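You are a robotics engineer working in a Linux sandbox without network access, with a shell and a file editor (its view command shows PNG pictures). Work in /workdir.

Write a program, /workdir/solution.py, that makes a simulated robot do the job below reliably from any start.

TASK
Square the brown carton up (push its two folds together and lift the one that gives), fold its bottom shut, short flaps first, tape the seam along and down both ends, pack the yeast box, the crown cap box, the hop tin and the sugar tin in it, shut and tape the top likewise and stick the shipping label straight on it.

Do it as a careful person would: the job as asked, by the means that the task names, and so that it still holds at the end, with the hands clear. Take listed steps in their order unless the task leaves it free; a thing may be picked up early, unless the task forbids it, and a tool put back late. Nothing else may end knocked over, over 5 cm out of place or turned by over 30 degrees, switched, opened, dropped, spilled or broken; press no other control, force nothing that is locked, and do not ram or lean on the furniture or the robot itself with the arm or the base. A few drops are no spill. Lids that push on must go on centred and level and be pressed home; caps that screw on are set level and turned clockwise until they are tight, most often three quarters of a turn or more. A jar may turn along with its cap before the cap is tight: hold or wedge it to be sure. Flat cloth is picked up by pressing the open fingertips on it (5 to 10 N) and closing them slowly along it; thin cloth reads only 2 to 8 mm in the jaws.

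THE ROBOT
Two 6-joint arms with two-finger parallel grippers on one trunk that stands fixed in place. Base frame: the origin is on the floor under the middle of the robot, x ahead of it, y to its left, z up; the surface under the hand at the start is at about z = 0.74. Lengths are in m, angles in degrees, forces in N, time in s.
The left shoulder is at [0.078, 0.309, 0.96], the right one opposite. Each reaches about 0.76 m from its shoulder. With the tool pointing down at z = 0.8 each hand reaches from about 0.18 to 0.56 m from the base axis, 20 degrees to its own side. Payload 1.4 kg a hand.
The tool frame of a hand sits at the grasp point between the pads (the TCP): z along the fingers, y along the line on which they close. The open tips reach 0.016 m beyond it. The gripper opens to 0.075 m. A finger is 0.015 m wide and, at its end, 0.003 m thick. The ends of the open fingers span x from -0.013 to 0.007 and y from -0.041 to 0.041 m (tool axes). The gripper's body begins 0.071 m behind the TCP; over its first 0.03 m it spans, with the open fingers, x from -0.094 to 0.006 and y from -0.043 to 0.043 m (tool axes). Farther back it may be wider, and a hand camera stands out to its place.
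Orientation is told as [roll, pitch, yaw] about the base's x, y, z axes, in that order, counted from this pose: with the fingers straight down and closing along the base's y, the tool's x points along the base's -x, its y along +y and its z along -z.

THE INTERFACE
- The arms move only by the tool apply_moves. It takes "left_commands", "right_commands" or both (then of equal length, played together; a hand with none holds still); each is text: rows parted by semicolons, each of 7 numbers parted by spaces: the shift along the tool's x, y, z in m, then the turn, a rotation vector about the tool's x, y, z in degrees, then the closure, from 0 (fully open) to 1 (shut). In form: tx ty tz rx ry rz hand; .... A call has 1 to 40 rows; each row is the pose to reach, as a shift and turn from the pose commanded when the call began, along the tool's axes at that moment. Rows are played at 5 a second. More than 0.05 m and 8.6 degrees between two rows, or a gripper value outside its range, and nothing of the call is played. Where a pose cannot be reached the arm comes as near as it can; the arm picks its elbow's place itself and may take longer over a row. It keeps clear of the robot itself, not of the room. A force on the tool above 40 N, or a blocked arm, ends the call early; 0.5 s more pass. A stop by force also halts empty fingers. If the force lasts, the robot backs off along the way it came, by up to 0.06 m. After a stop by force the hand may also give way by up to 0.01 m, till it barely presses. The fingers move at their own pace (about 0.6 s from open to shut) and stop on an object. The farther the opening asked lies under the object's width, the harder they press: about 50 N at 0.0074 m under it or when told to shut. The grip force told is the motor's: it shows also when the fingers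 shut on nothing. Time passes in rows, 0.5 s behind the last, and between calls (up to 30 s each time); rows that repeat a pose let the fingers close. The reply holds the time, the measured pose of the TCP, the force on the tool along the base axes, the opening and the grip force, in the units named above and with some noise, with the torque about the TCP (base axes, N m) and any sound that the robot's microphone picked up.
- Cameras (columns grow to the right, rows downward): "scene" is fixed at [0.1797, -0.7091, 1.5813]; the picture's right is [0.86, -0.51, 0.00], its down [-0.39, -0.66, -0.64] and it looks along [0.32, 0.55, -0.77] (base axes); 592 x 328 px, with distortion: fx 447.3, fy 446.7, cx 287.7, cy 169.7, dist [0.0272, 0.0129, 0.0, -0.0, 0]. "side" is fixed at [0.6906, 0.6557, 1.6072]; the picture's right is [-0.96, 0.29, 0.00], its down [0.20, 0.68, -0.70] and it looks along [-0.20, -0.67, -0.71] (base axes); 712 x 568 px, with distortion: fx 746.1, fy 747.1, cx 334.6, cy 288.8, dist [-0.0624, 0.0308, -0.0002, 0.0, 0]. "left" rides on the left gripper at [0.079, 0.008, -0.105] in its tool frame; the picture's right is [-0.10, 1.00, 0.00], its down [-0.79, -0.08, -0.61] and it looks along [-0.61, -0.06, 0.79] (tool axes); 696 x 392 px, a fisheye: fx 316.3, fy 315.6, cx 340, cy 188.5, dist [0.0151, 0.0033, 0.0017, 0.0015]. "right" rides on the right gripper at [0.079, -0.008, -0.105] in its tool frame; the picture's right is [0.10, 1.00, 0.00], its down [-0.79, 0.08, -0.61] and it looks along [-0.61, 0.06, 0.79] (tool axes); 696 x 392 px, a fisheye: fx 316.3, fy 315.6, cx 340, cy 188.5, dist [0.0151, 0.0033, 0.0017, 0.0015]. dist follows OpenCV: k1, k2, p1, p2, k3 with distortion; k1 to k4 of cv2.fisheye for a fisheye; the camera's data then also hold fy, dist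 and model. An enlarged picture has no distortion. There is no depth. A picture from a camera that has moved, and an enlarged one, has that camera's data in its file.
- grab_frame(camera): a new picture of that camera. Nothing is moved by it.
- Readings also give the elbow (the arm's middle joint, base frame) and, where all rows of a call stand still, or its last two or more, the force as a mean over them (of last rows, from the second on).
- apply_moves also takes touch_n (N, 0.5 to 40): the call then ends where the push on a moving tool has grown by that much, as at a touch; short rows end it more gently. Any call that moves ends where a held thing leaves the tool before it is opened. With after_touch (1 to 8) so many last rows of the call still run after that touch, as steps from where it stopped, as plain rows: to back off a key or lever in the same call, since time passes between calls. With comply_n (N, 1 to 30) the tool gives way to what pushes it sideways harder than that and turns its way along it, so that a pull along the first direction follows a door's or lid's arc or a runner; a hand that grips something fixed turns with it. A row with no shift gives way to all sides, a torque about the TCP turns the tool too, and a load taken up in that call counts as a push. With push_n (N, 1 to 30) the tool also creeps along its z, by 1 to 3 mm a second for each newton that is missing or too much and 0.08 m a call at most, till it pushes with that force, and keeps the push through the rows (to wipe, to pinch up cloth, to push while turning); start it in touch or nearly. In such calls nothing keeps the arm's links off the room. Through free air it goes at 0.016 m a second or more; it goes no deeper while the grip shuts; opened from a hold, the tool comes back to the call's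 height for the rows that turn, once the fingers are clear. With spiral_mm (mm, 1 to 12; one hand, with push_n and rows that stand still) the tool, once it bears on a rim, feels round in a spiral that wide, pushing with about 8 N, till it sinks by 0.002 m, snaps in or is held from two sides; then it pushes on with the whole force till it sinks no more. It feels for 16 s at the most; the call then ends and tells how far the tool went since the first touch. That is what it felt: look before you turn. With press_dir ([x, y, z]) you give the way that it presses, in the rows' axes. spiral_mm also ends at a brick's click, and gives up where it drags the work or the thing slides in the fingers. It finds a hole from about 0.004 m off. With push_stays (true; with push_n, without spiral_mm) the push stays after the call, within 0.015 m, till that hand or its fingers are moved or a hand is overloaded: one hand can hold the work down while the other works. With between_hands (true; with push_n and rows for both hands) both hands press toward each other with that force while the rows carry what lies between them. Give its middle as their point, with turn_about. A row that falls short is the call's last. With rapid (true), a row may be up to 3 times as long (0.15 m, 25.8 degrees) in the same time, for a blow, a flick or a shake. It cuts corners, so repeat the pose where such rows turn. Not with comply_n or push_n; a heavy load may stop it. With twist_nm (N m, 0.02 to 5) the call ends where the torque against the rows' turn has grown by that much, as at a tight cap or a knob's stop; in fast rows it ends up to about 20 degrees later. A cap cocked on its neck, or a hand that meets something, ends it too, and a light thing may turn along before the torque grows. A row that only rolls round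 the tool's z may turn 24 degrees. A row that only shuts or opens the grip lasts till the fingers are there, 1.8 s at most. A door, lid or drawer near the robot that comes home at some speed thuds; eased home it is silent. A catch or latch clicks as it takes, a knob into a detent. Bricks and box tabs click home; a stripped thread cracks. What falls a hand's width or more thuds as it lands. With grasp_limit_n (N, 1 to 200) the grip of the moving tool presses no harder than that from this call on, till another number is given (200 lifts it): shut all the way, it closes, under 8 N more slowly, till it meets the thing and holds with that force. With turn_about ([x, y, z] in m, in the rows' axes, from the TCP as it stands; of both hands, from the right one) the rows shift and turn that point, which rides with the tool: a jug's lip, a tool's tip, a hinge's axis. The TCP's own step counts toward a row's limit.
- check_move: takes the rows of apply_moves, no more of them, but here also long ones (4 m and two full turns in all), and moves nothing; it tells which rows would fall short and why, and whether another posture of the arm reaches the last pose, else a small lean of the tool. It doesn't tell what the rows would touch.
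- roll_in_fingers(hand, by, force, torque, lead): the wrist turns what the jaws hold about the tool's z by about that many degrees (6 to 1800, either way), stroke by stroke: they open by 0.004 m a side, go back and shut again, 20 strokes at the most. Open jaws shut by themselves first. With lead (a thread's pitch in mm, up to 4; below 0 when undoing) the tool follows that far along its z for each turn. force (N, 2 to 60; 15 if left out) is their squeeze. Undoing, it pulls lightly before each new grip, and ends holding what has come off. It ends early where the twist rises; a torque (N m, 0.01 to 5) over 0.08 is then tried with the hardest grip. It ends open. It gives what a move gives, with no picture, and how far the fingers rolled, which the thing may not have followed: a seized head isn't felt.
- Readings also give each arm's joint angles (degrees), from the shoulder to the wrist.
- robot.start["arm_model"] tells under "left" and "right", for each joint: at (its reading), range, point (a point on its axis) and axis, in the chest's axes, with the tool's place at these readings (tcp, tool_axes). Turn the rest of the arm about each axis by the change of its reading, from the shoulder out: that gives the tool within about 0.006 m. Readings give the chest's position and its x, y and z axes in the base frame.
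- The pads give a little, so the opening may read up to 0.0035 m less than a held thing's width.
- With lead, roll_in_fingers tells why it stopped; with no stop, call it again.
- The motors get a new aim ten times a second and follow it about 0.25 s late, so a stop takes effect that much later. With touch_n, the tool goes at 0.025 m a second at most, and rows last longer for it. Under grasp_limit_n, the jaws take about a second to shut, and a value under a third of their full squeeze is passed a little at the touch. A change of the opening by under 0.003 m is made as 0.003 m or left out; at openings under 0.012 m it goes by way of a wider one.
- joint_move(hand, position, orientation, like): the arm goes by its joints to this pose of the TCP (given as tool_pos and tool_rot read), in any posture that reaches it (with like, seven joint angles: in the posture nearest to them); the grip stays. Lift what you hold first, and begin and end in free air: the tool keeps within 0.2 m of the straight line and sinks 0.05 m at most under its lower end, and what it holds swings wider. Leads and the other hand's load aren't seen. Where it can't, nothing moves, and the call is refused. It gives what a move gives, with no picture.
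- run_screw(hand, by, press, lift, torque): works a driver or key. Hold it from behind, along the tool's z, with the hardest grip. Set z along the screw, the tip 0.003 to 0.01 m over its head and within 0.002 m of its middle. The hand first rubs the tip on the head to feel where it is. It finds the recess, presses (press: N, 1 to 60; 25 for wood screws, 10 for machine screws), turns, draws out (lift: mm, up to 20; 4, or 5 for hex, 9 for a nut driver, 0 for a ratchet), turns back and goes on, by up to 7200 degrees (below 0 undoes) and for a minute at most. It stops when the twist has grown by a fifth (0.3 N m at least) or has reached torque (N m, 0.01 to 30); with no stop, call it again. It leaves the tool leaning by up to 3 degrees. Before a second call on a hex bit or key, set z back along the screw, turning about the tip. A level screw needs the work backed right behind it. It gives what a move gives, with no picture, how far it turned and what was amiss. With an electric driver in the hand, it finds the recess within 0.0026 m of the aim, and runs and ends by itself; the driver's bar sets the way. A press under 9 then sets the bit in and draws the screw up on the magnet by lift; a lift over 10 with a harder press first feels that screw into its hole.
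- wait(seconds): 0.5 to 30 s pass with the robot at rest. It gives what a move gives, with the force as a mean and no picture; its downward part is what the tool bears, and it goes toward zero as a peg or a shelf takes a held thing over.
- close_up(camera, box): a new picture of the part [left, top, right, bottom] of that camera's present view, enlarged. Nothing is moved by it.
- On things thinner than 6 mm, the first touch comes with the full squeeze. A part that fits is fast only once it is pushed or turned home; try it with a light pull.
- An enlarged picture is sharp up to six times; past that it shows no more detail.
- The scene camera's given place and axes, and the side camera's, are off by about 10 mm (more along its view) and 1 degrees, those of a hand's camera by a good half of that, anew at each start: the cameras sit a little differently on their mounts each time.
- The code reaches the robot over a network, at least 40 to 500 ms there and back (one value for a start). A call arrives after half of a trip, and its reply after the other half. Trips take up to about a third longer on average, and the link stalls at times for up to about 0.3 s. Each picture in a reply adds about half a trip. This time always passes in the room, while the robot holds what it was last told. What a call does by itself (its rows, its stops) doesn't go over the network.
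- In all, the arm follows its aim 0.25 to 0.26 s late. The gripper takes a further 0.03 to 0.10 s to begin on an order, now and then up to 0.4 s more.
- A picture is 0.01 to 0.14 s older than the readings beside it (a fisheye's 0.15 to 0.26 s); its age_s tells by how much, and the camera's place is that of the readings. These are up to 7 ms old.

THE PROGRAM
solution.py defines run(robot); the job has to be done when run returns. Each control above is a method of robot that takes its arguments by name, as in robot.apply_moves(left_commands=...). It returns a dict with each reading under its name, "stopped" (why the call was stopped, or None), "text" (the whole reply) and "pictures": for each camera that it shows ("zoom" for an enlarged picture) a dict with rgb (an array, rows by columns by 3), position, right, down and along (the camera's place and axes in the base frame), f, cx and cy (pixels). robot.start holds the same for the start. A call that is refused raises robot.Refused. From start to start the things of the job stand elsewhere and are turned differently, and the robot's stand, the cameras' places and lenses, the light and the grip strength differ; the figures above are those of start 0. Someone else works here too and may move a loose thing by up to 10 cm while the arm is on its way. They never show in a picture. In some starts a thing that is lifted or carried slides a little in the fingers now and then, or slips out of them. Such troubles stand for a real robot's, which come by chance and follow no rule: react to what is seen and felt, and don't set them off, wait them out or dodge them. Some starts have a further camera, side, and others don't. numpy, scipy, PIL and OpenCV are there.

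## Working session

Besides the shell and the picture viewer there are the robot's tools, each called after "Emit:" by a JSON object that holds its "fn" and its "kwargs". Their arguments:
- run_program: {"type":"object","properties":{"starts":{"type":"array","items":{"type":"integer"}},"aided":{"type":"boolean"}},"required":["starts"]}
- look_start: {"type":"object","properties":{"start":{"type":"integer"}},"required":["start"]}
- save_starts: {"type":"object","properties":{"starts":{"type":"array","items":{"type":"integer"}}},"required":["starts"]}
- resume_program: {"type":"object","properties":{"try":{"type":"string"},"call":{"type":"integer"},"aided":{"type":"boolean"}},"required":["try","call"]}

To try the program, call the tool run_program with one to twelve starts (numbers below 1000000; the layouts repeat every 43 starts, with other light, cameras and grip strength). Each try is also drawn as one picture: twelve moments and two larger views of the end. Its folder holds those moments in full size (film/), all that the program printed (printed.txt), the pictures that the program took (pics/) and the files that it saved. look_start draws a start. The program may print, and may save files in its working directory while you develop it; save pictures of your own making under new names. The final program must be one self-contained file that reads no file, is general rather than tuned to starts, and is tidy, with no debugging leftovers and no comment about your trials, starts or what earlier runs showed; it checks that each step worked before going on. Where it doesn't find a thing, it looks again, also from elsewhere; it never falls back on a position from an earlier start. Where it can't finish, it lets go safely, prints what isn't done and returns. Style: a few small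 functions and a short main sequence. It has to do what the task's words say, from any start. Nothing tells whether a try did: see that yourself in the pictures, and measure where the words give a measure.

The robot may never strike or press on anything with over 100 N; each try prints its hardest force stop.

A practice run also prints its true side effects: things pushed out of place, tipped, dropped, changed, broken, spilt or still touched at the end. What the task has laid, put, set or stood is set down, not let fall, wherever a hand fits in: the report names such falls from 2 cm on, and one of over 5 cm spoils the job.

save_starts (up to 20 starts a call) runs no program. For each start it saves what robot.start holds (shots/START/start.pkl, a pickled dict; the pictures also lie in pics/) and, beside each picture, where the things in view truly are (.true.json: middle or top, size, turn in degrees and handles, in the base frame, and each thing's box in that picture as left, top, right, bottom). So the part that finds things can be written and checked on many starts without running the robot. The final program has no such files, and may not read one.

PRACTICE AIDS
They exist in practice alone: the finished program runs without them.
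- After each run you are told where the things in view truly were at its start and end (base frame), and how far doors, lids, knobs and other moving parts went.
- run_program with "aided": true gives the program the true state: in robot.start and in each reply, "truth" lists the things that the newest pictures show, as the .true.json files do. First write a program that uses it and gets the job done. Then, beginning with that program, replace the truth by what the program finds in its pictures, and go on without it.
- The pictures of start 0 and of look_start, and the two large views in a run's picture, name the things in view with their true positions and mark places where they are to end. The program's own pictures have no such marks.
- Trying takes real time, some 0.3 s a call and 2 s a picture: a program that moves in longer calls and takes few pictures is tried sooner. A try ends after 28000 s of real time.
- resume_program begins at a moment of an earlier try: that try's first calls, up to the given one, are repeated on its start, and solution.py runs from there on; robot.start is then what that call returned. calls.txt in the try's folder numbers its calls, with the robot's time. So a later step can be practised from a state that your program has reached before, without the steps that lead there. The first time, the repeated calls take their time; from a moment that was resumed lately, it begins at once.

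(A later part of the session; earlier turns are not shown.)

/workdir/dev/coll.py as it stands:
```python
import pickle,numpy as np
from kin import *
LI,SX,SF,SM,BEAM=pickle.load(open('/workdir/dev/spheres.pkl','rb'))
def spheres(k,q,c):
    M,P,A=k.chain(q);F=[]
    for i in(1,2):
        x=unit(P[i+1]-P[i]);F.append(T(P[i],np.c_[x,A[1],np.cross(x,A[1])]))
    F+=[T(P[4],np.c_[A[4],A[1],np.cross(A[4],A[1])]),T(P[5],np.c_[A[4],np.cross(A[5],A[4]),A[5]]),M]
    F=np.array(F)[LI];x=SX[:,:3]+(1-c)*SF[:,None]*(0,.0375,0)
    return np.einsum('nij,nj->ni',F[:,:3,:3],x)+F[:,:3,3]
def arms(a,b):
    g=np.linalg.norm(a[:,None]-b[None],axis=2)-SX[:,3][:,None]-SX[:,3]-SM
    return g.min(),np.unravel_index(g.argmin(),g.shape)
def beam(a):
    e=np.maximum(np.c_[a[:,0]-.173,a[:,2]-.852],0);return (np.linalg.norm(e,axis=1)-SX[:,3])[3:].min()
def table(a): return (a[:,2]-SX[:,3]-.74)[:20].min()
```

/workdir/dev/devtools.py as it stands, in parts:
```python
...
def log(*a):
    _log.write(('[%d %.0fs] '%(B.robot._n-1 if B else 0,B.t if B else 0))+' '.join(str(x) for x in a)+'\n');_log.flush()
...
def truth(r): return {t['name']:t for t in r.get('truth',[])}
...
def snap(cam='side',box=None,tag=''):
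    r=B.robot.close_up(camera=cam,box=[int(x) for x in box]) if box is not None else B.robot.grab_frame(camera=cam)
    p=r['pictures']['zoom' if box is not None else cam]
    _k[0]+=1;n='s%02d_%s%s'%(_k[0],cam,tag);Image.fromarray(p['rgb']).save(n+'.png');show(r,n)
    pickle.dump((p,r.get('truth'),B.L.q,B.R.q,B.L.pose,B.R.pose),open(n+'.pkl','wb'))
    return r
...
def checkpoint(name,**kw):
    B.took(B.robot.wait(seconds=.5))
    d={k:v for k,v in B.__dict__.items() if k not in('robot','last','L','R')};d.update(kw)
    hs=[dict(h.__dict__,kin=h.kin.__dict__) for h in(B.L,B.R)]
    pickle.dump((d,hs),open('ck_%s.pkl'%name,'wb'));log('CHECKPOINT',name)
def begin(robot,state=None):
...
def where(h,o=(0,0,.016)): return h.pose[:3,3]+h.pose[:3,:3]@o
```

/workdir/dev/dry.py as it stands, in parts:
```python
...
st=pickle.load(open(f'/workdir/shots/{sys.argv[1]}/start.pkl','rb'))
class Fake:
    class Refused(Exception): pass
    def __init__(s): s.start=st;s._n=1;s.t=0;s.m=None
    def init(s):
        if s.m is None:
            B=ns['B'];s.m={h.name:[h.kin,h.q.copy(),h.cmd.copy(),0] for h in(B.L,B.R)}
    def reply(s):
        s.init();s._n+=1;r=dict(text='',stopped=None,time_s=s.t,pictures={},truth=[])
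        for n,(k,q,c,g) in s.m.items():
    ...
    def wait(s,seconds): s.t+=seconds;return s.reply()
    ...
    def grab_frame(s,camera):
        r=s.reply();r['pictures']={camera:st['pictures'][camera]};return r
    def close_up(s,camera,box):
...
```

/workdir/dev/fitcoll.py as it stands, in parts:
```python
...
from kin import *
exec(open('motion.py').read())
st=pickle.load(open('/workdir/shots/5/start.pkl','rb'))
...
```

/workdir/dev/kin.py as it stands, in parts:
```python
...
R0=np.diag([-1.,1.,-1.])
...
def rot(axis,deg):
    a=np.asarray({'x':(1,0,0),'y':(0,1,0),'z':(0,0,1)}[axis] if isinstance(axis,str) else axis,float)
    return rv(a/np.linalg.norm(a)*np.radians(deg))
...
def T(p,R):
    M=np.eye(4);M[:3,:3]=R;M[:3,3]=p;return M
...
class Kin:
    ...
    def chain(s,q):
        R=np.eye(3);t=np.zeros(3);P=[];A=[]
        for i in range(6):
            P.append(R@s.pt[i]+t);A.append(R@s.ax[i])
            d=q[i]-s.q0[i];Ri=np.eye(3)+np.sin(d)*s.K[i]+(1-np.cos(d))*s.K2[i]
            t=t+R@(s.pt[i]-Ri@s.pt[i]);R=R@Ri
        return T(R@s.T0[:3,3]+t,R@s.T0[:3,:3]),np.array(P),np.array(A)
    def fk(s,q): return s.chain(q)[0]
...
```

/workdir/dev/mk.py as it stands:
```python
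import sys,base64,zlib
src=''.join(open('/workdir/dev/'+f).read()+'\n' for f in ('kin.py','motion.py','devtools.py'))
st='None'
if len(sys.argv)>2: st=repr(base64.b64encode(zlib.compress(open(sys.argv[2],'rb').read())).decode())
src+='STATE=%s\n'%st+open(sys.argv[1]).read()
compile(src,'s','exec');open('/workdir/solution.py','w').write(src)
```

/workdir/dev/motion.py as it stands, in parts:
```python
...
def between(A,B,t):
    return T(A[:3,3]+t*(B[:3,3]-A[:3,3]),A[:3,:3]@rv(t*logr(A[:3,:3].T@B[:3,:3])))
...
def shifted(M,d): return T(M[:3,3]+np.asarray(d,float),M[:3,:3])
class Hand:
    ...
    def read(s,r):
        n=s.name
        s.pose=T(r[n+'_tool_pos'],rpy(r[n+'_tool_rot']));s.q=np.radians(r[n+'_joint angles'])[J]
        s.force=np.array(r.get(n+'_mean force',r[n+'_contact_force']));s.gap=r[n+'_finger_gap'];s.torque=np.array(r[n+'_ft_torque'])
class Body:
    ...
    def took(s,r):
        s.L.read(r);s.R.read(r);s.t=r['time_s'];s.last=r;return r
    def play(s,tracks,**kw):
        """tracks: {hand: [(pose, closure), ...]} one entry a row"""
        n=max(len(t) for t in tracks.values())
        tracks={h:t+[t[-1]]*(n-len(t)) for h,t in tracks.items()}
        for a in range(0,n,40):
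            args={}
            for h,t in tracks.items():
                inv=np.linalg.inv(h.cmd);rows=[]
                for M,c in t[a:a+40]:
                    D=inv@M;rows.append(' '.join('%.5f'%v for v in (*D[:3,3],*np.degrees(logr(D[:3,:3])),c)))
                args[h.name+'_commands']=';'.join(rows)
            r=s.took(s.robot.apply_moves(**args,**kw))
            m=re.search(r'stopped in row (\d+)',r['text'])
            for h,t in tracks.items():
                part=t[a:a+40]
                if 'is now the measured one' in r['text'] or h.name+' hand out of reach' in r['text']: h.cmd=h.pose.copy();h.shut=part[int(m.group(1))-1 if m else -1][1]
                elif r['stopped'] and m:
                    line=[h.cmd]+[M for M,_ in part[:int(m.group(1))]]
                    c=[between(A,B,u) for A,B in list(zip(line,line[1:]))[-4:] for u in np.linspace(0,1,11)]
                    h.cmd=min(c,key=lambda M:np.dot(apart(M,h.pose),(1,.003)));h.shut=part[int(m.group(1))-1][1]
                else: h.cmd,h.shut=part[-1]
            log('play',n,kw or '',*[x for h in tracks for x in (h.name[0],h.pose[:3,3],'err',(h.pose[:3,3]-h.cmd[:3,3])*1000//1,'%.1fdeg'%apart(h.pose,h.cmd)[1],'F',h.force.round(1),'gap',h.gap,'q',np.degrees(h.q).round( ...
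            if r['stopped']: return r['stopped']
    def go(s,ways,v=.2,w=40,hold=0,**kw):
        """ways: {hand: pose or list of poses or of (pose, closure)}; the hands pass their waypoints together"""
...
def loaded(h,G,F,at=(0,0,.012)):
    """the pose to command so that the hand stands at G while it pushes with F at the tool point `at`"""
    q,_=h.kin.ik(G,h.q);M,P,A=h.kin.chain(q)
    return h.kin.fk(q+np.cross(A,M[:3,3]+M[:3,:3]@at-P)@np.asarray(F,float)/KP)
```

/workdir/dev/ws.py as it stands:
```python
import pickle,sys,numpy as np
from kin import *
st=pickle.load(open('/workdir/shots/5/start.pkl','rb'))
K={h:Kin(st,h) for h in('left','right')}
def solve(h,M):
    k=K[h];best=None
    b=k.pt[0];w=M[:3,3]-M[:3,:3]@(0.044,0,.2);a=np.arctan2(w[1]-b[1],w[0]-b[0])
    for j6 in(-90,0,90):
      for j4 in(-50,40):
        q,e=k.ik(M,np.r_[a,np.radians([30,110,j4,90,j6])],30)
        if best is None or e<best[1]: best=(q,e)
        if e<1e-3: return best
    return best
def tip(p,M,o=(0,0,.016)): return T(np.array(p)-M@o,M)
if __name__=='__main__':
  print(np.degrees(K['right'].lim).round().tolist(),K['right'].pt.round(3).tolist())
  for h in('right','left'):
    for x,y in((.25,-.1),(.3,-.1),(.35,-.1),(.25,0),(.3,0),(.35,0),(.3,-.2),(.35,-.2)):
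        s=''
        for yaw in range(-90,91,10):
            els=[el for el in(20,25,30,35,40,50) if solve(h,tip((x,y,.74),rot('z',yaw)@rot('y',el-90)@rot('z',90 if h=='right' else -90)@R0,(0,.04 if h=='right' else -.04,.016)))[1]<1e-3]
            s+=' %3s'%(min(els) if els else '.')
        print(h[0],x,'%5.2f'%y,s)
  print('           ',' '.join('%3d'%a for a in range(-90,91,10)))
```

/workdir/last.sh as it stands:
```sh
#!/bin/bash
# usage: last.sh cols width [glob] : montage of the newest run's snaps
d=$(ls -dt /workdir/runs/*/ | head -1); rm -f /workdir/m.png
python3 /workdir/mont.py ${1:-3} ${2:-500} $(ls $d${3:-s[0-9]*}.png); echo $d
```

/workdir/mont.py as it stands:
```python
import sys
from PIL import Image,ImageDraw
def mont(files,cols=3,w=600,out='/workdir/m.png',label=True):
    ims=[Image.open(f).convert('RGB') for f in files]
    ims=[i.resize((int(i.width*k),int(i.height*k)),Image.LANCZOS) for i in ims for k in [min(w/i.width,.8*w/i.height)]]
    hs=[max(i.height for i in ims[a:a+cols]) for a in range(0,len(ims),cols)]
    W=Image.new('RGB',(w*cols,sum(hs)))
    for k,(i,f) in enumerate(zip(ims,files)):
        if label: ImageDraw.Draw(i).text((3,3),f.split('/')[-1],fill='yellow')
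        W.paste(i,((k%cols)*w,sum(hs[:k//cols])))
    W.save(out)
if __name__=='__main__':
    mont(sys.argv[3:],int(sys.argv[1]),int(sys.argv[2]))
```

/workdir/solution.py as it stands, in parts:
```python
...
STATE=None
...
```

View /workdir/m.png

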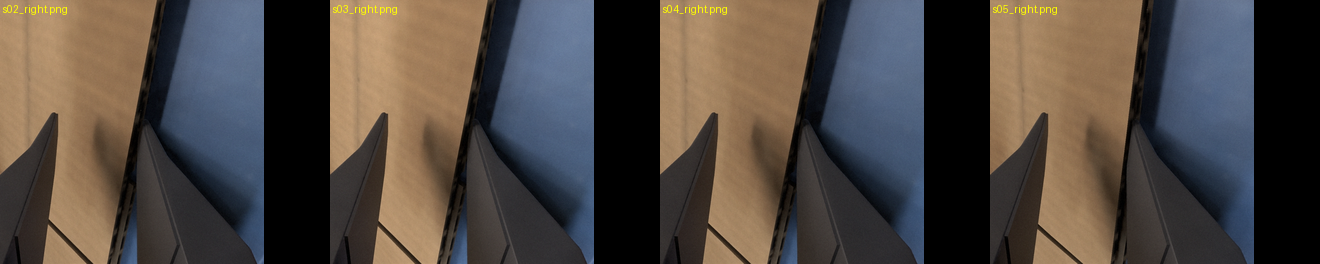

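```bash
cd /workdir/dev; python3 - <<'E'
s=open('motion.py').read()
s=s.replace("            log('play'","            for h in (s.L,s.R):\n                if r['stopped'] and h not in tracks and 'stopped in row' in r['text']: h.cmd=h.pose.copy()\n            log('play'")
open('motion.py','w').write(s)
E
cat > w3.py <<'E'
from ws import *
import coll
def MR(yaw,el,roll): return rot('z',yaw)@rot('y',el-90)@rot('z',roll)@R0
def row(h,p,yaw,el,rolls,o=(0,0,0)):
    s=''
    for r in rolls:
        q,e=solve(h,tip(p,MR(yaw,el,r),o))
        s+=' | '+('%4d %3d %4d'%tuple(np.degrees(q[[3,4,5]])) if e<1e-3 else ' '*13)
    print(h[0],p,yaw,el,s)
for p,el in(((.4,-.15,.76),20),((.4,-.25,.76),20),((.4,-.25,.76),40),((.4,-.15,.88),20),((.4,-.18,.9),0),((.35,-.18,.9),0),((.4,-.18,.95),30)):
    for yaw in(60,75,90): row('right',p,yaw,el,(-180,-90,0,90))
for p in((.36,-.1,.99),(.4,-.1,.99),(.44,-.1,.99),(.48,-.1,.99)):
    for el in(90,75): row('right',p,60,el,(-180,-90,0,90))
E
python3 w3.py
```

```text
r (0.4, -0.15, 0.76) 60 20  |               |  -65  34   57 |  -71  40  -25 |              
r (0.4, -0.15, 0.76) 75 20  |               |  -28  23   33 |  -38  26  -47 |              
r (0.4, -0.15, 0.76) 90 20  |   18  20   79 |   23  20   -2 |   13  20  -85 |              
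r (0.4, -0.25, 0.76) 60 20  |  -37  21  114 |  -25  22   28 |  -37  24  -51 |              
r (0.4, -0.25, 0.76) 75 20  |   22  20   72 |   26  20   -9 |   16  20  -92 |              
r (0.4, -0.25, 0.76) 90 20  |   62  27   43 |   66  25  -38 |               |              
r (0.4, -0.25, 0.76) 60 40  |  -15  41  108 |   -4  42   23 |  -11  45  -56 |              
r (0.4, -0.25, 0.76) 75 40  |   14  40   84 |   20  40    2 |   12  40  -79 |              
r (0.4, -0.25, 0.76) 90 40  |   40  42   64 |   44  41  -17 |   37  40 -102 |              
r (0.4, -0.15, 0.88) 60 20  |               |  -38  34   57 |  -35  40  -25 |  -56  43 -112
r (0.4, -0.15, 0.88) 75 20  |               |   -5  23   33 |   -9  26  -47 |              
r (0.4, -0.15, 0.88) 90 20  |   35  20   79 |   41  20   -2 |   36  20  -85 |              
r (0.4, -0.18, 0.9) 60 0  |               |               |               |              
r (0.4, -0.18, 0.9) 75 0  |               |               |  -87   7    0 |              
r (0.4, -0.18, 0.9) 90 0  |               |               |               |              
r (0.35, -0.18, 0.9) 60 0  |               |               |               |              
r (0.35, -0.18, 0.9) 75 0  |               |               |               |              
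r (0.35, -0.18, 0.9) 90 0  |               |               |               |              
r (0.4, -0.18, 0.95) 60 30  |               |    9  38   43 |   10  43  -37 |              
r (0.4, -0.18, 0.95) 75 30  |   27  30  104 |   34  31   19 |   31  33  -61 |              
r (0.4, -0.18, 0.95) 90 30  |   59  30   74 |   63  30   -7 |   61  30  -90 |              
r (0.36, -0.1, 0.99) 60 90  |               |   83  90   57 |   85  90  -23 |   79  90 -109
r (0.36, -0.1, 0.99) 60 75  |               |   65  81   54 |   67  83  -25 |   62  84 -111
r (0.4, -0.1, 0.99) 60 90  |               |               |               |   82  90 -113
r (0.4, -0.1, 0.99) 60 75  |               |   68  80   52 |   70  82  -28 |   63  83 -115
r (0.44, -0.1, 0.99) 60 90  |               |               |               |   86  90 -116
r (0.44, -0.1, 0.99) 60 75  |               |   73  80   50 |   75  82  -31 |              
r (0.48, -0.1, 0.99) 60 90  |               |               |               |              
r (0.48, -0.1, 0.99) 60 75  |               |   81  80   48 |   86  81  -33 |              
```

```bash
cd /workdir/dev; cat >> devtools.py <<'E'
def carton(cam='scene'):
    """true frame of the flat carton: origin under the middle of the front wall, x to the top flaps, y to fold A"""
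    t=truth(snap(cam))['brown carton'];return T((*t['centre'][:2],.74),rot('z',t['yaw']+90))
def at(F,p): return F[:3,:3]@np.asarray(p,float)+F[:3,3]
E
cat > e7.py <<'E'
def run(robot):
    B=begin(robot,STATE);L,R=B.L,B.R
    F=T((.48,.075,.74),np.eye(3))
    PL=tip((0,.07,.012),rot('x',-10)@R0);PR=tip((0,-.22,.014),rot('x',10)@R0)
    B.go({L:(shifted(F@PL,(0,0,.04)),1),R:(shifted(F@PR,(0,0,.04)),1)})
    B.go({L:[F@PL,loaded(L,F@PL,(0,0,-4))],R:[F@PR,loaded(R,F@PR,(0,0,-4))]},v=.06)
    G=T((.42,.115,.74),rot('z',0))
    B.go({h:[loaded(h,between(F,G,t)@P,(0,0,-4)) for t in(.5,1)] for h,P in((L,PL),(R,PR))},v=.06,hold=1)
    B.go({L:shifted(L.pose,(0,0,.06)),R:shifted(R.pose,(0,-.05,.06))},v=.15)
    F=carton();log(F[:3,3])
    checkpoint('a')
    a=25;Rc=rot('x',-a)@rot('z',60)@rot('y',-90)@rot('z',-90)@R0;o=(0,-.020,.016);x=-.02
    SL=tip((x,.128,.002),rot('x',-12)@R0@rot('z',90),(0,0,.016))
    def hook(t,d): return F@tip(np.array((x,.12,0))+rot('x',-t)@(0,-.41+d,.001),Rc,o)
    B.go({L:[(shifted(F@SL,(0,.005,.04)),0),F@SL],R:[(shifted(hook(0,-.02),(0,0,.05)),.5),hook(0,-.015)]},v=.15)
    B.go({R:shifted(hook(0,.025),(0,0,-.002))},v=.04,hold=1);snap('right')
    B.go({R:[hook(t,.025+.015*t/a) for t in np.linspace(0,a,6)[1:]]},v=.1,hold=1);snap('right');snap('side')
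    B.go({R:[(shifted(R.cmd,-R.cmd[:3,1]*.014),1)]},v=.03,hold=3);snap('right')
    checkpoint('b',grip=np.linalg.inv(F@T((0,.12,0),rot('x',-a))@T((0,-.12,0),np.eye(3)))@R.cmd)
E
python3 mk.py e7.py; sed -i "s/r=s.reply();r\['pictures'\]={camera:st\['pictures'\]\[camera\]};return r/r=s.reply();r['pictures']={camera:st['pictures'][camera]};r['truth']=TR;return r/; s/^class Fake:/import tr;TR=list(tr.things(sys.argv[1]).values())\nclass Fake:/" dry.py; python3 dry.py 12; python3 -c "
from kin import *
print((rot('x',-25)@rot('z',60)@rot('y',-90)@rot('z',-90)@R0).round(2))"
```

```text
call 7 NEAR {'right table': (0.004, 14)}
call 8 NEAR {'right table': (0.002, 6)}
dry ok: 15 calls, 19 s
[[-0.87 -0.    0.5 ]
 [ 0.45  0.42  0.78]
 [-0.21  0.91 -0.37]]
```

Emit:
{"fn": "run_program", "kwargs": {"starts": [12], "aided": true}}

```text
start 12: the program ran to its end; ended at 24 s after 15 calls; force stops 0; side effects: kit carton right is still touched; kit carton back is still touched; kit carton left is still touched; picture: runs/027_start12/film.png
truly, at the start (base frame, m): brown carton middle [0.48, 0.075, 0.742], turned -90.0 degrees; yeast box middle [0.378, 0.305, 0.755], turned -171.0 degrees; brown carton inside top [0.435, 0.075, 0.828], turned -90.0 degrees; crown cap box middle [0.385, 0.469, 0.76], turned -155.0 degrees; hop tin middle [0.682, 0.282, 0.76], turned -85.0 degrees; sugar tin middle [0.568, 0.294, 0.759], turned 86.0 degrees; shipping label middle [0.665, -0.28, 0.815], turned -90.0 degrees; brown carton back bottom flap middle [0.386, -0.095, 0.752], turned to 0.0 degrees (shut 90.0, open 0.0); brown carton right bottom flap middle [0.39, -0.13, 0.745], turned to -0.0 degrees (shut 90.0, open 0.0); brown carton front bottom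 flap middle [0.386, 0.075, 0.742], turned to 0.0 degrees (shut 90.0, open 0.0); brown carton left bottom flap middle [0.39, 0.11, 0.749], turned to 0.0 degrees (shut 90.0, open 0.0); brown carton back wall middle [0.48, -0.095, 0.752], turned to 178.0 degrees (shut 90.0, open 0.0); brown carton left wall middle [0.48, 0.11, 0.749], turned to 2.0 degrees (shut 90.0, open 0.0); brown carton right wall middle [0.48, -0.13, 0.745], turned to 2.0 degrees (shut 90.0, open 0.0); brown carton back top flap middle [0.574, -0.095, 0.752], turned to 0.0 degrees (shut 90.0, open 0.0); brown carton left top flap middle [0.57, 0.11, 0.749], turned to 0.0 degrees (shut 90.0, open 0.0)
truly, at the end (base frame, m): brown carton middle [0.422, 0.127, 0.79], turned -88.0 degrees; yeast box middle [0.378, 0.305, 0.755], turned -171.0 degrees; brown carton inside top [0.376, 0.16, 0.87], turned -88.0 degrees; crown cap box middle [0.385, 0.469, 0.76], turned -155.0 degrees; hop tin middle [0.682, 0.282, 0.76], turned -85.0 degrees; sugar tin middle [0.568, 0.294, 0.759], turned 86.0 degrees; shipping label middle [0.665, -0.28, 0.815], turned -90.0 degrees; brown carton right wall middle [0.43, -0.06, 0.877], turned to 2.0 degrees (shut 90.0, open 0.0); brown carton left wall middle [0.421, 0.161, 0.782], turned to 2.0 degrees (shut 90.0, open 0.0); brown carton right bottom flap middle [0.34, -0.063, 0.877], turned to -0.0 degrees (shut 90.0, open 0.0); brown carton back wall middle [0.429, -0.025, 0.869], turned to 178.0 degrees (shut 90.0, open 0.0); brown carton left bottom flap middle [0.331, 0.158, 0.782], turned to 0.0 degrees (shut 90.0, open 0.0); brown carton back bottom flap middle [0.335, -0.028, 0.869], turned to 0.0 degrees (shut 90.0, open 0.0); brown carton right top flap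 middle [0.52, -0.056, 0.877], turned to -0.0 degrees (shut 90.0, open 0.0); brown carton left top flap middle [0.511, 0.165, 0.782], turned to 0.0 degrees (shut 90.0, open 0.0); brown carton front bottom flap middle [0.329, 0.123, 0.79], turned to 0.1 degrees (shut 90.0, open 0.0)
truly, parts that move: brown carton back bottom flap turns from 90 (shut) to 0 (open) degrees: 0 at the start, 0 to 0 on the way, 0 at the end; brown carton right bottom flap turns from 90 (shut) to 0 (open) degrees: -0 at the start, -0 to -0 on the way, -0 at the end; brown carton front bottom flap turns from 90 (shut) to 0 (open) degrees: 0 at the start, 0 to 0.1 on the way, 0.1 at the end; brown carton left bottom flap turns from 90 (shut) to 0 (open) degrees: 0 at the start, 0 to 0 on the way, 0 at the end; brown carton back wall turns from 90 (shut) to 0 (open) degrees: 178 at the start, 178 to 178 on the way, 178 at the end; brown carton left wall turns from 90 (shut) to 0 (open) degrees: 2 at the start, 2 to 2 on the way, 2 at the end; brown carton right wall turns from 90 (shut) to 0 (open) degrees: 2 at the start, 2 to 2 on the way, 2 at the end; brown carton back top flap turns from 90 (shut) to 0 (open) degrees: 0 at the start, 0 to 0 on the way, 0 at the end
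```

```bash
cd /workdir; d=$(./last.sh 3 420); cut -c1-250 $d/log.txt
```

```text
[1 2s] play 8  l [0.482 0.149 0.809] err [1. 0. 0.] 0.4deg F [-10.3   2.5   1.3] gap 0.0 q [15 54 65 58 81 15] r [ 0.481 -0.147  0.81 ] err [0. 1. 0.] 0.6deg F [-7.2 -2.  -0.1] gap 0.0 q [15 54 65 58 81 16]
[2 4s] play 6  l [0.481 0.15  0.765] err [ 5. -2.  8.] 1.2deg F [1.1 0.2 4.5] gap 0.0 q [15 58 68 51 81 15] r [ 0.48  -0.148  0.77 ] err [ 4.  2. 12.] 1.3deg F [-3.1  0.8  3.5] gap 0.0 q [15 57 68 52 81 15]
[3 6s] play 7  l [0.425 0.185 0.765] err [ 8. -7.  5.] 2.0deg F [ 2.8 -0.3  3.2] gap 0.0 q [12 44 94 38 80 12] r [ 0.43  -0.112  0.771] err [14.  0. 11.] 2.6deg F [ 2.5 -0.7  4.5] gap 0.0 q [22 48 86 41 82 22]
[4 8s] play 3  l [0.424 0.184 0.823] err [-1. -1. -2.] 0.4deg F [-1.4  0.1 -1.4] gap 0.0 q [12 38 91 48 80 12] r [ 0.429 -0.161  0.829] err [-2.  1. -3.] 0.2deg F [ 1.3  0.9 -2. ] gap 0.0 q [15 39 88 49 82 16]
[5 8s]    s01_scene brown carton [0.428, 0.107, 0.742] y-89.0 t0; bw 178.0; lw 2.0; rw 2.0
[5 8s] [0.428 0.107 0.74 ]
[6 9s] CHECKPOINT a
[7 13s] play 14  l [0.407 0.239 0.761] err [1. 1. 3.] 0.4deg F [ 3.2 -1.2 -1.1] gap 0.0747 q [ 11  34 113  30  79 -77] r [ 0.406 -0.203  0.773] err [ 1. -1.  8.] 1.7deg F [-0.8 -3.4  7. ] gap 0.0378 q [-10  47 137 -48  28  35]
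[8 15s] play 7  r [ 0.418 -0.172  0.774] err [ 12. -10.  11.] 3.6deg F [-0.4 -4.8  4.3] gap 0.0378 q [ -4  48 138 -61  35  44]
[9 15s]    s02_right brown carton [0.424, 0.115, 0.742] y-87.0 t0; bw 178.0; lw 2.0; rw 2.0
[10 19s] play 11  r [ 0.403 -0.116  0.916] err [-1. -4. -6.] 0.8deg F [ 0.  -1.6 -1.1] gap 0.0381 q [  6  12 141 -30  44  52]
[11 19s]    s03_right brown carton [0.422, 0.125, 0.786] y-88.0 t22; bw 178.0; lw 2.0; rw 2.0
[12 19s]    s04_side brown carton [0.422, 0.125, 0.786] y-88.0 t22; bw 178.0; lw 2.0; rw 2.0
[13 22s] play 6  r [ 0.405 -0.117  0.915] err [1. 0. 6.] 1.0deg F [ 0.1 -0.7  2.9] gap 0.0078 q [  6  13 141 -33  42  52]
[14 22s]    s05_right brown carton [0.422, 0.127, 0.79] y-88.0 t24; bw 178.0; lw 2.0; rw 2.0
[15 23s] CHECKPOINT b
```

View /workdir/m.png

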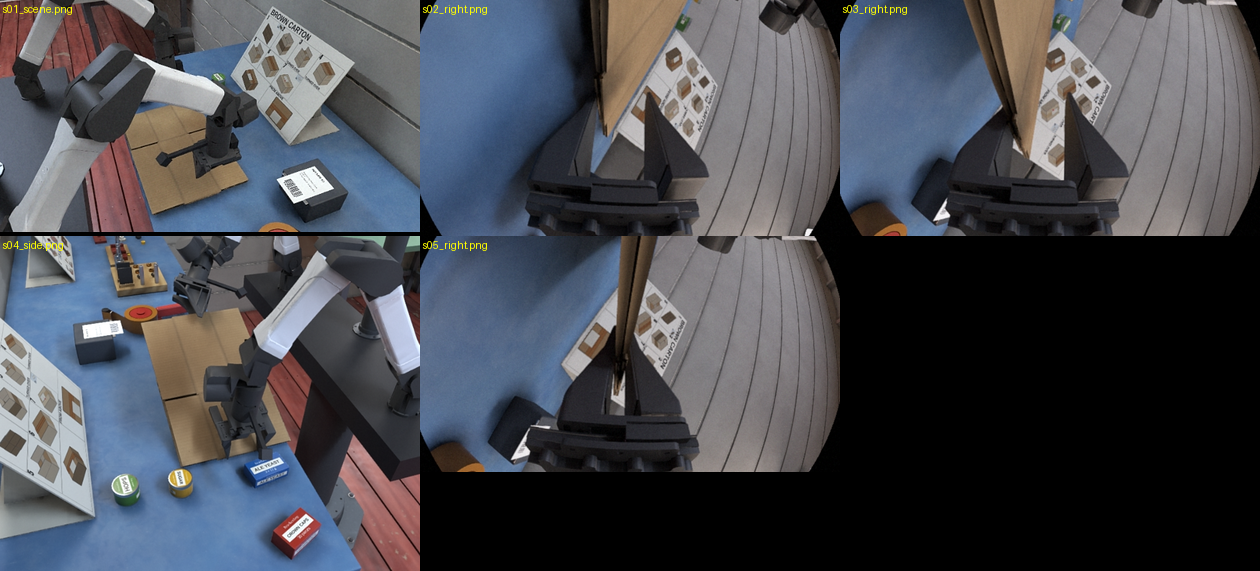

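```bash
cd /workdir/dev
python3 - <<'E'
from ws import *
np.set_printoptions(precision=4,suppress=True)
for s in (5,12):
  st=pickle.load(open(f'/workdir/shots/{s}/start.pkl','rb'))
  for h in('left','right'):
    k=Kin(st,h);M,P,A=k.chain(np.radians([0,0,90,0,90,0]))
    print(h,'P',P.round(4).tolist(),'\nA',A.round(3).tolist(),'\nM',M[:3].round(4).tolist())
print(np.degrees(k.lim).round(1).tolist())
E
```

```text
left P [[0.06, 0.2998, 0.9191], [0.08, 0.2998, 0.96], [0.08, 0.2998, 1.224], [0.325, 0.2998, 1.284], [0.399, 0.2998, 1.3235], [0.4343, 0.2998, 1.284]] 
A [[0.0, 0.0, -1.0], [0.0, 1.0, 0.0], [0.0, 1.0, -0.0], [0.0, 1.0, -0.0], [0.0, 0.0, 1.0], [-1.0, 0.0, 0.0]] 
M [[-0.0002, 0.0, 1.0, 0.5654], [0.0001, 1.0, -0.0, 0.2998], [-1.0, 0.0001, -0.0002, 1.24]]
right P [[0.06, -0.3002, 0.9191], [0.08, -0.3002, 0.96], [0.08, -0.3002, 1.224], [0.325, -0.3002, 1.284], [0.399, -0.3002, 1.3235], [0.4343, -0.3002, 1.284]] 
A [[0.0, 0.0, 1.0], [0.0, 1.0, 0.0], [0.0, 1.0, 0.0], [0.0, 1.0, 0.0], [-0.0, 0.0, -1.0], [1.0, -0.0, 0.0]] 
M [[0.0, -0.0, 1.0, 0.5653], [0.0, 1.0, 0.0, -0.3002], [-1.0, 0.0, 0.0, 1.24]]
left P [[0.06, 0.3, 0.9191], [0.08, 0.2999, 0.96], [0.08, 0.2999, 1.224], [0.325, 0.3, 1.2839], [0.399, 0.3, 1.3235], [0.4343, 0.3, 1.284]] 
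A [[0.0, 0.0, -1.0], [0.0, 1.0, 0.0], [0.0, 1.0, -0.0], [0.0, 1.0, 0.0], [0.0, -0.0, 1.0], [-1.0, 0.0, 0.0]] 
M [[-0.0001, 0.0001, 1.0, 0.5652], [-0.0001, 1.0, -0.0001, 0.3], [-1.0, -0.0001, -0.0001, 1.2399]]
right P [[0.06, -0.3, 0.9191], [0.08, -0.3, 0.96], [0.08, -0.3, 1.2241], [0.325, -0.3, 1.284], [0.399, -0.3, 1.3235], [0.4343, -0.3, 1.284]] 
A [[0.0, 0.0, 1.0], [-0.0, 1.0, 0.0], [-0.0, 1.0, -0.0], [-0.0, 1.0, -0.0], [-0.0, -0.0, -1.0], [1.0, -0.0, -0.0]] 
M [[-0.0002, 0.0, 1.0, 0.5654], [0.0001, 1.0, -0.0, -0.3], [-1.0, 0.0001, -0.0002, 1.24]]
[[-148.0, 173.0], [-88.0, 118.0], [2.0, 175.0], [-88.0, 88.0], [2.0, 178.0], [-118.0, 118.0]]
```

```bash
cd /workdir/dev; cat > aik.py <<'E'
import numpy as np,math
from kin import *
LIM=np.array([[-148,173],[-88,118],[2,175],[-88,88],[2,178],[-118,118.]])
def ik(side,M):
    """side +1 left, -1 right -> joint angles in degrees (None if too far)"""
    x,z=M[:3,0],M[:3,2];W=M[:3,3]-.1664*z-.044*x-(.06,.3*side,.96)
    a=math.atan2(W[1],W[0]);c,s=math.cos(a),math.sin(a)
    zr,zn=z[0]*c+z[1]*s,-z[0]*s+z[1]*c;p=math.atan2(-z[2],zr)
    r,h=math.hypot(W[0],W[1])-.02-.074*math.cos(p),W[2]+.074*math.sin(p)
    k=(r*r+h*h-.264**2-.25224**2)/(2*.264*.25224)
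    if abs(k)>1: return None
    e=math.acos(k);q2=math.atan2(r,h)-math.atan2(.25224*math.sin(e),.264+.25224*k);q3=e+.24017
    x0=np.array((-math.sin(p)*c,-math.sin(p)*s,-math.cos(p)))
    q=np.degrees((-side*a,q2,q3,p-q2-q3+math.pi/2,math.acos(max(-1,min(1,-side*zn))),side*math.atan2(x0@M[:3,1],x0@x)))
    q[3]=(q[3]+180)%360-180;return q
def margin(q):
    return -99 if q is None else min((q-LIM[:,0])[[1,2,3,5]].min(),(LIM[:,1]-q)[[1,2,3,5]].min(),q[2]-25,q[4]-12,168-q[4])
if __name__=='__main__':
    from ws import K
    rng=np.random.default_rng(0)
    for h,sd in(('left',1),('right',-1)):
        for _ in range(3):
            q=rng.uniform((-40,0,40,-80,20,-110),(60,60,140,80,160,110));print(np.round(ik(sd,K[h].fk(np.radians(q)))-q,2))
E
python3 aik.py
cat > w4.py <<'E'
from ws import K,tip
from aik import *
import coll,itertools
from scipy.optimize import differential_evolution as de
def poses(v,fl,fr,th):
    cx,cy,y0,tw,l,r,al,ar=v
    Rw=rot('z',y0-tw*th);t=np.radians(th)
    d=.17*np.array((np.sin(t),-np.cos(t),0))
    c=np.array((cx,cy,.971))
    pl=c+Rw@(-d/2+(0,l-.12,0));pr=c+Rw@(d/2+(0,.12-r,0))
    return tip(pl,Rw@rot('x',-al)@rot('z',fl)@R0),tip(pr,Rw@rot('x',ar)@rot('z',fr)@R0)
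def score(v,fl,fr,show=0):
    m=99;g=9
    for th in(0,40,80,115):
        ML,MR=poses(v,fl,fr,th);ql,qr=ik(1,ML),ik(-1,MR)
        ups=[ik(1,T(ML[:3,3]-.05*ML[:3,2],ML[:3,:3])),ik(-1,T(MR[:3,3]-.05*MR[:3,2],MR[:3,:3]))] if th in(0,80) else []
        m=min(m,margin(ql),margin(qr),*[margin(u)+4 for u in ups])
        if m<-20: return -m+20
        g=min(g,coll.arms(coll.spheres(K['left'],np.radians(ql),1),coll.spheres(K['right'],np.radians(qr),1))[0])
        if show: print(th,ql.round(),qr.round(),round(g,3))
    return -min(m,g*400)
for fl,fr in((90,90),(-90,90),(-90,-90),(90,-90)):
    r=de(score,[(.33,.46),(-.08,.08),(-40,50),(0,1),(.1,.19),(.1,.19),(-30,35),(-30,35)],args=(fl,fr),maxiter=25,popsize=8,seed=1,polish=False)
    print(fl,fr,r.fun.round(1),r.x.round(2));score(r.x,fl,fr,1)
E
time python3 w4.py
```

```text
[ 0.05  0.    0.02 -0.04 -0.01 -0.05]
[ 0.03  0.02 -0.04  0.07 -0.01  0.04]
[ 0.03  0.04 -0.05  0.01  0.03 -0.02]
[-0.03 -0.04  0.1  -0.05 -0.01  0.02]
[-0.04  0.01 -0.02 -0.01  0.02 -0.02]
[-0.02 -0.05  0.06 -0.01 -0.02 -0.01]
90 90 -18.0 [ 3.600e-01  2.000e-02 -2.130e+00  1.700e-01  1.300e-01  1.600e-01
  3.419e+01  2.991e+01]
0 [  9.   8. 107.  60.  56.  98.] [ 26.   7.  96.  61.  64. -58.] 0.17
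40 [ 12.   3. 113.  62.  56.  94.] [ 26.  15.  87.  60.  66. -51.] 0.147
80 [ 21.   2. 114.  61.  56.  96.] [ 29.  23.  77.  58.  69. -41.] 0.127
115 [ 29.   7. 108.  60.  56.  99.] [ 35.  27.  71.  56.  74. -30.] 0.051
-90 90 -18.3 [ 3.400e-01 -3.000e-02 -2.850e+00  4.000e-02  1.600e-01  1.400e-01
  3.318e+01  3.397e+01]
0 [ 27.   6.  98.  60.  60. -62.] [ 19.  -2. 107.  61.  59. -64.] 0.159
40 [ 35.  -2. 107.  57.  62. -55.] [ 19.  10.  94.  61.  59. -62.] 0.124
80 [ 45.  -2. 107.  52.  65. -46.] [ 24.  19.  83.  59.  61. -55.] 0.085
115 [ 51.   6.  99.  50.  67. -41.] [ 31.  22.  79.  56.  64. -46.] 0.05
-90 -90 -9.8 [ 3.60e-01 -4.00e-02  3.73e+00  2.00e-02  1.40e-01  1.60e-01  3.10e+01
  3.46e+01]
0 [ 32.  11.  93.  57.  65. -50.] [ -2.  13. 102.  69.  56.  83.] 0.189
40 [ 40.   4. 101.  53.  68. -42.] [ 2. 23. 88. 69. 55. 89.] 0.164
80 [ 50.   7.  98.  50.  72. -34.] [ 9. 28. 81. 66. 56. 98.] 0.125
115 [ 54.  17.  86.  51.  73. -31.] [ 16.  26.  84.  60.  57. 108.] 0.077
90 -90 -4.9 [ 0.45 -0.04 -1.54  0.06  0.18  0.19 28.34 30.45]
0 [ 10.  27.  79.  69.  62. 100.] [-4. 24. 84. 73. 60. 87.] 0.26
40 [ 14.  18.  92.  65.  62. 101.] [-1. 34. 69. 75. 60. 93.] 0.245
80 [ 22.  15.  96.  61.  63. 108.] [  5.  39.  61.  73.  60. 103.] 0.202
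115 [ 29.  21.  89.  60.  64. 113.] [ 11.  38.  64.  67.  61. 112.] 0.141
real	0m12.657s
user	0m12.594s
sys	0m0.079s
```

```bash
cd /workdir/dev; cat > e8.py <<'E'
def strip(h,G,z0):
    """G: pose with the tips at the top edge"""
    for dz in np.arange(z0,.012,.002):
        B.go({h:(shifted(G,(0,0,dz)),.6)},v=.05,hold=1)
        B.go({h:(None,1)},grasp_limit_n=3);B.took(B.robot.wait(seconds=.5))
        log('strip',round(dz,4),where(h),h.gap)
        if h.gap<.006: break
        B.go({h:(None,.6)})
    snap(h.name)
def run(robot):
    B=begin(robot,STATE);L,R=B.L,B.R
    B.go({L:[shifted(L.cmd,(0,.02,.08)),shifted(L.cmd,(-.08,.14,.2))]})
    F0=R.cmd@np.linalg.inv(B.grip);S=T((.36,.075,.74+.1355),rot('y',90))
    B.go({R:[T((.39,.09,.915),np.eye(3))@B.grip,T((.36,.075,.905),rot('y',90))@B.grip,shifted(S,(0,0,.003))@B.grip]},v=.1,w=30,hold=1)
    snap('side')
    B.go({R:(None,.8)},hold=2);B.go({R:(None,1)},hold=2);snap('side')
    checkpoint('a',S=S)
    G=tip(at(S,(-.1355,-.02,.002)),rot('x',-20)@rot('z',-90)@R0)
    B.go({L:[(shifted(G,(0,.06,.04)),.3),shifted(G,(0,0,.025))]});snap('left')
    strip(L,G,-.012)
    checkpoint('b')
    B.go({L:shifted(L.cmd,L.cmd[:3,2]*.04)},v=.03,hold=1);snap('left')
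    B.go({L:(None,1)},grasp_limit_n=200,hold=2);snap('side')
    checkpoint('c')
E
python3 mk.py e8.py ../runs/027_start12/ck_b.pkl; python3 dry.py 12
```

```text
call 2 right SHORT 0.049173359452947804 5 23 [ -9.  35. 156. -88.  21.  90.] [ 0.362 -0.174  0.922]
call 8 left SHORT 0.007277914654905675 8 10 [ 29.  17.  63.  88.  73. -60.] [0.362 0.12  1.066]
dry ok: 19 calls, 21 s
```

```bash
cd /workdir/dev; cat >> devtools.py <<'E'
def clear(Ms,grip,pts,gap):
    """raise each pose till the held thing's points are gap above the table"""
    return [shifted(M,(0,0,max(0,.74+gap-min(at(M@np.linalg.inv(grip),p)[2] for p in pts)))) for M in Ms]
FLAT=[(x,y,0) for x in(-.1355,.1355) for y in(.12,-.29)]
E
python3 - <<'E'
s=open('e8.py').read()
s=s.replace("[T((.39,.09,.915),np.eye(3))@B.grip,T((.36,.075,.905),rot('y',90))@B.grip,shifted(S,(0,0,.003))@B.grip]","clear([between(R.cmd,S@B.grip,t) for t in np.linspace(0,1,11)],B.grip,FLAT,.025)+[shifted(S,(0,0,.003))@B.grip]")
s=s.replace("rot('x',-20)","rot('x',-25)").replace("(0,.06,.04)","(0,.08,.025)").replace("(0,0,.025))]","(0,0,.02))]")
open('e8.py','w').write(s)
E
python3 mk.py e8.py ../runs/027_start12/ck_b.pkl; python3 dry.py 12
```

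```text
dry ok: 19 calls, 22 s
```

Emit:
{"fn": "resume_program", "kwargs": {"try": "027_start12", "call": 15, "aided": true}}

```text
start 12: the program ran to its end; ended at 89 s after 43 calls; force stops 0; side effects: kit carton right is still touched; kit carton back is still touched; kit carton front bottom is still touched; picture: runs/028_start12/film.png
truly, at the start (base frame, m): brown carton middle [0.48, 0.075, 0.742], turned -90.0 degrees; yeast box middle [0.378, 0.305, 0.755], turned -171.0 degrees; brown carton inside top [0.435, 0.075, 0.828], turned -90.0 degrees; crown cap box middle [0.385, 0.469, 0.76], turned -155.0 degrees; hop tin middle [0.682, 0.282, 0.76], turned -85.0 degrees; sugar tin middle [0.568, 0.294, 0.759], turned 86.0 degrees; shipping label middle [0.665, -0.28, 0.815], turned -90.0 degrees; brown carton back bottom flap middle [0.386, -0.095, 0.752], turned to 0.0 degrees (shut 90.0, open 0.0); brown carton right bottom flap middle [0.39, -0.13, 0.745], turned to -0.0 degrees (shut 90.0, open 0.0); brown carton front bottom flap middle [0.386, 0.075, 0.742], turned to 0.0 degrees (shut 90.0, open 0.0); brown carton left bottom flap middle [0.39, 0.11, 0.749], turned to 0.0 degrees (shut 90.0, open 0.0); brown carton back wall middle [0.48, -0.095, 0.752], turned to 178.0 degrees (shut 90.0, open 0.0); brown carton left wall middle [0.48, 0.11, 0.749], turned to 2.0 degrees (shut 90.0, open 0.0); brown carton right wall middle [0.48, -0.13, 0.745], turned to 2.0 degrees (shut 90.0, open 0.0); brown carton back top flap middle [0.574, -0.095, 0.752], turned to 0.0 degrees (shut 90.0, open 0.0); brown carton left top flap middle [0.57, 0.11, 0.749], turned to 0.0 degrees (shut 90.0, open 0.0)
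truly, at the end (base frame, m): brown carton middle [0.359, 0.082, 0.876], turned -90.0 degrees; yeast box middle [0.378, 0.305, 0.755], turned -171.0 degrees; brown carton inside top [0.446, 0.082, 0.92], turned -90.0 degrees; crown cap box middle [0.385, 0.469, 0.76], turned -155.0 degrees; hop tin middle [0.682, 0.282, 0.76], turned -85.0 degrees; sugar tin middle [0.568, 0.294, 0.759], turned 86.0 degrees; shipping label middle [0.665, -0.28, 0.815], turned -90.0 degrees; brown carton front bottom flap middle [0.359, 0.082, 0.97], turned to -1.2 degrees (shut 90.0, open 0.0); brown carton right wall middle [0.363, -0.123, 0.876], turned to 2.0 degrees (shut 90.0, open 0.0); brown carton left bottom flap middle [0.367, 0.117, 0.966], turned to -1.5 degrees (shut 90.0, open 0.0); brown carton right bottom flap middle [0.364, -0.123, 0.966], turned to -0.0 degrees (shut 90.0, open 0.0); brown carton back wall middle [0.37, -0.088, 0.876], turned to 178.0 degrees (shut 90.0, open 0.0); brown carton back bottom flap middle [0.37, -0.088, 0.97], turned to 0.0 degrees (shut 90.0, open 0.0); brown carton right top flap middle [0.362, -0.123, 0.787], turned to -0.0 degrees (shut 90.0, open 0.0); brown carton back top flap middle [0.369, -0.088, 0.783], turned to 0.4 degrees (shut 90.0, open 0.0); brown carton left wall middle [0.366, 0.117, 0.876], turned to 2.0 degrees (shut 90.0, open 0.0)
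truly, parts that move: brown carton back bottom flap turns from 90 (shut) to 0 (open) degrees: 0 at the start, 0 to 0 on the way, 0 at the end; brown carton right bottom flap turns from 90 (shut) to 0 (open) degrees: -0 at the start, -0 to -0 on the way, -0 at the end; brown carton front bottom flap turns from 90 (shut) to 0 (open) degrees: 0 at the start, -1.2 to 1.9 on the way, -1.2 at the end; brown carton left bottom flap turns from 90 (shut) to 0 (open) degrees: 0 at the start, -1.5 to 0.4 on the way, -1.5 at the end; brown carton back wall turns from 90 (shut) to 0 (open) degrees: 178 at the start, 178 to 178 on the way, 178 at the end; brown carton left wall turns from 90 (shut) to 0 (open) degrees: 2 at the start, 2 to 2 on the way, 2 at the end; brown carton right wall turns from 90 (shut) to 0 (open) degrees: 2 at the start, 2 to 2 on the way, 2 at the end; brown carton back top flap turns from 90 (shut) to 0 (open) degrees: 0 at the start, -0.2 to 0.4 on the way, 0.4 at the end
```

```bash
cd /workdir; d=$(./last.sh 3 450); grep -v 'play [12] ' $d/log.txt | cut -c1-180
```

```text
[1 26s] play 8  l [0.326 0.378 0.955] err [-1. -1. -3.] 0.6deg F [ 0.3 -2.  -3.2] gap 0.0747 q [ -14    2  107   74   79 -103]
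[2 32s] play 25  r [ 0.366 -0.189  0.905] err [-2. -1. -2.] 0.9deg F [0.7 0.7 0.7] gap 0.0075 q [-10  29 117  51  32  70]
[3 32s]    s01_side brown carton [0.354, 0.083, 0.877] y-89.0 t90; bw 178.0; lw 2.0; rw 2.0
[4 34s] play 3  r [ 0.366 -0.189  0.905] err [-1.  0. -2.] 0.9deg F [-0.  -0.2  0.1] gap 0.0147 q [-10  29 117  51  32  70]
[5 35s] play 3  r [ 0.366 -0.189  0.905] err [-1. -1. -2.] 0.5deg F [ 1.  -0.2  1.1] gap 0.0078 q [-10  29 117  51  32  70]
[6 35s]    s02_side brown carton [0.355, 0.083, 0.877] y-89.0 t90; bw 178.0; lw 2.0; rw 2.0
[7 37s] CHECKPOINT a
[8 40s] play 10  l [0.359 0.063 1.047] err [-3.  1.  1.] 0.4deg F [-7.   3.4 -4.5] gap 0.0528 q [ 34  19  67  79  69 -53]
[9 40s]    s03_left brown carton [0.355, 0.083, 0.877] y-89.0 t90; bw 178.0; lw 2.0; rw 2.0
[10 42s] play 5  l [0.361 0.061 1.012] err [-2. -1. -2.] 0.6deg F [ 1.5 -0.7  1. ] gap 0.0297 q [ 35  18  77  71  69 -53]
[12 46s] strip -0.012 [0.361 0.054 0.997] 0.0123
[16 52s] strip -0.01 [0.361 0.054 0.998] 0.0123
[20 57s] strip -0.008 [0.362 0.054 1.002] 0.0123
[24 63s] strip -0.006 [0.362 0.055 1.004] 0.012
[28 69s] strip -0.004 [0.361 0.055 1.006] 0.0117
[32 74s] strip -0.002 [0.362 0.055 1.009] 0.0117
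[36 81s] strip 0.0 [0.362 0.055 1.011] 0.003
[37 81s]    s04_left brown carton [0.357, 0.082, 0.877] y-89.0 t90; bw 178.0; fbf 1.4; lbf -1.4; lw 2.0; rw 2.0
[38 83s] CHECKPOINT b
[39 85s] play 8  l [0.362 0.056 1.016] err [ 0. 11. 26.] 2.3deg F [-0.6  3.5  9.4] gap 0.0042 q [ 36  16  78  68  71 -51]
[40 85s]    s05_left brown carton [0.358, 0.082, 0.876] y-90.0 t90; bw 178.0; fbf 1.9; lbf -1.5; lw 2.0; rw 2.0
[41 87s] play 3 {'grasp_limit_n': 200} l [0.359 0.056 1.016] err [-3. 10. 26.] 1.9deg F [-0.8  4.1 12.7] gap 0.0027 q [ 36  16  78  69  71 -50]
[42 87s]    s06_side brown carton [0.359, 0.082, 0.876] y-90.0 t90; bw 178.0; lbf -1.5; lw 2.0; rw 2.0
[43 88s] CHECKPOINT c
```

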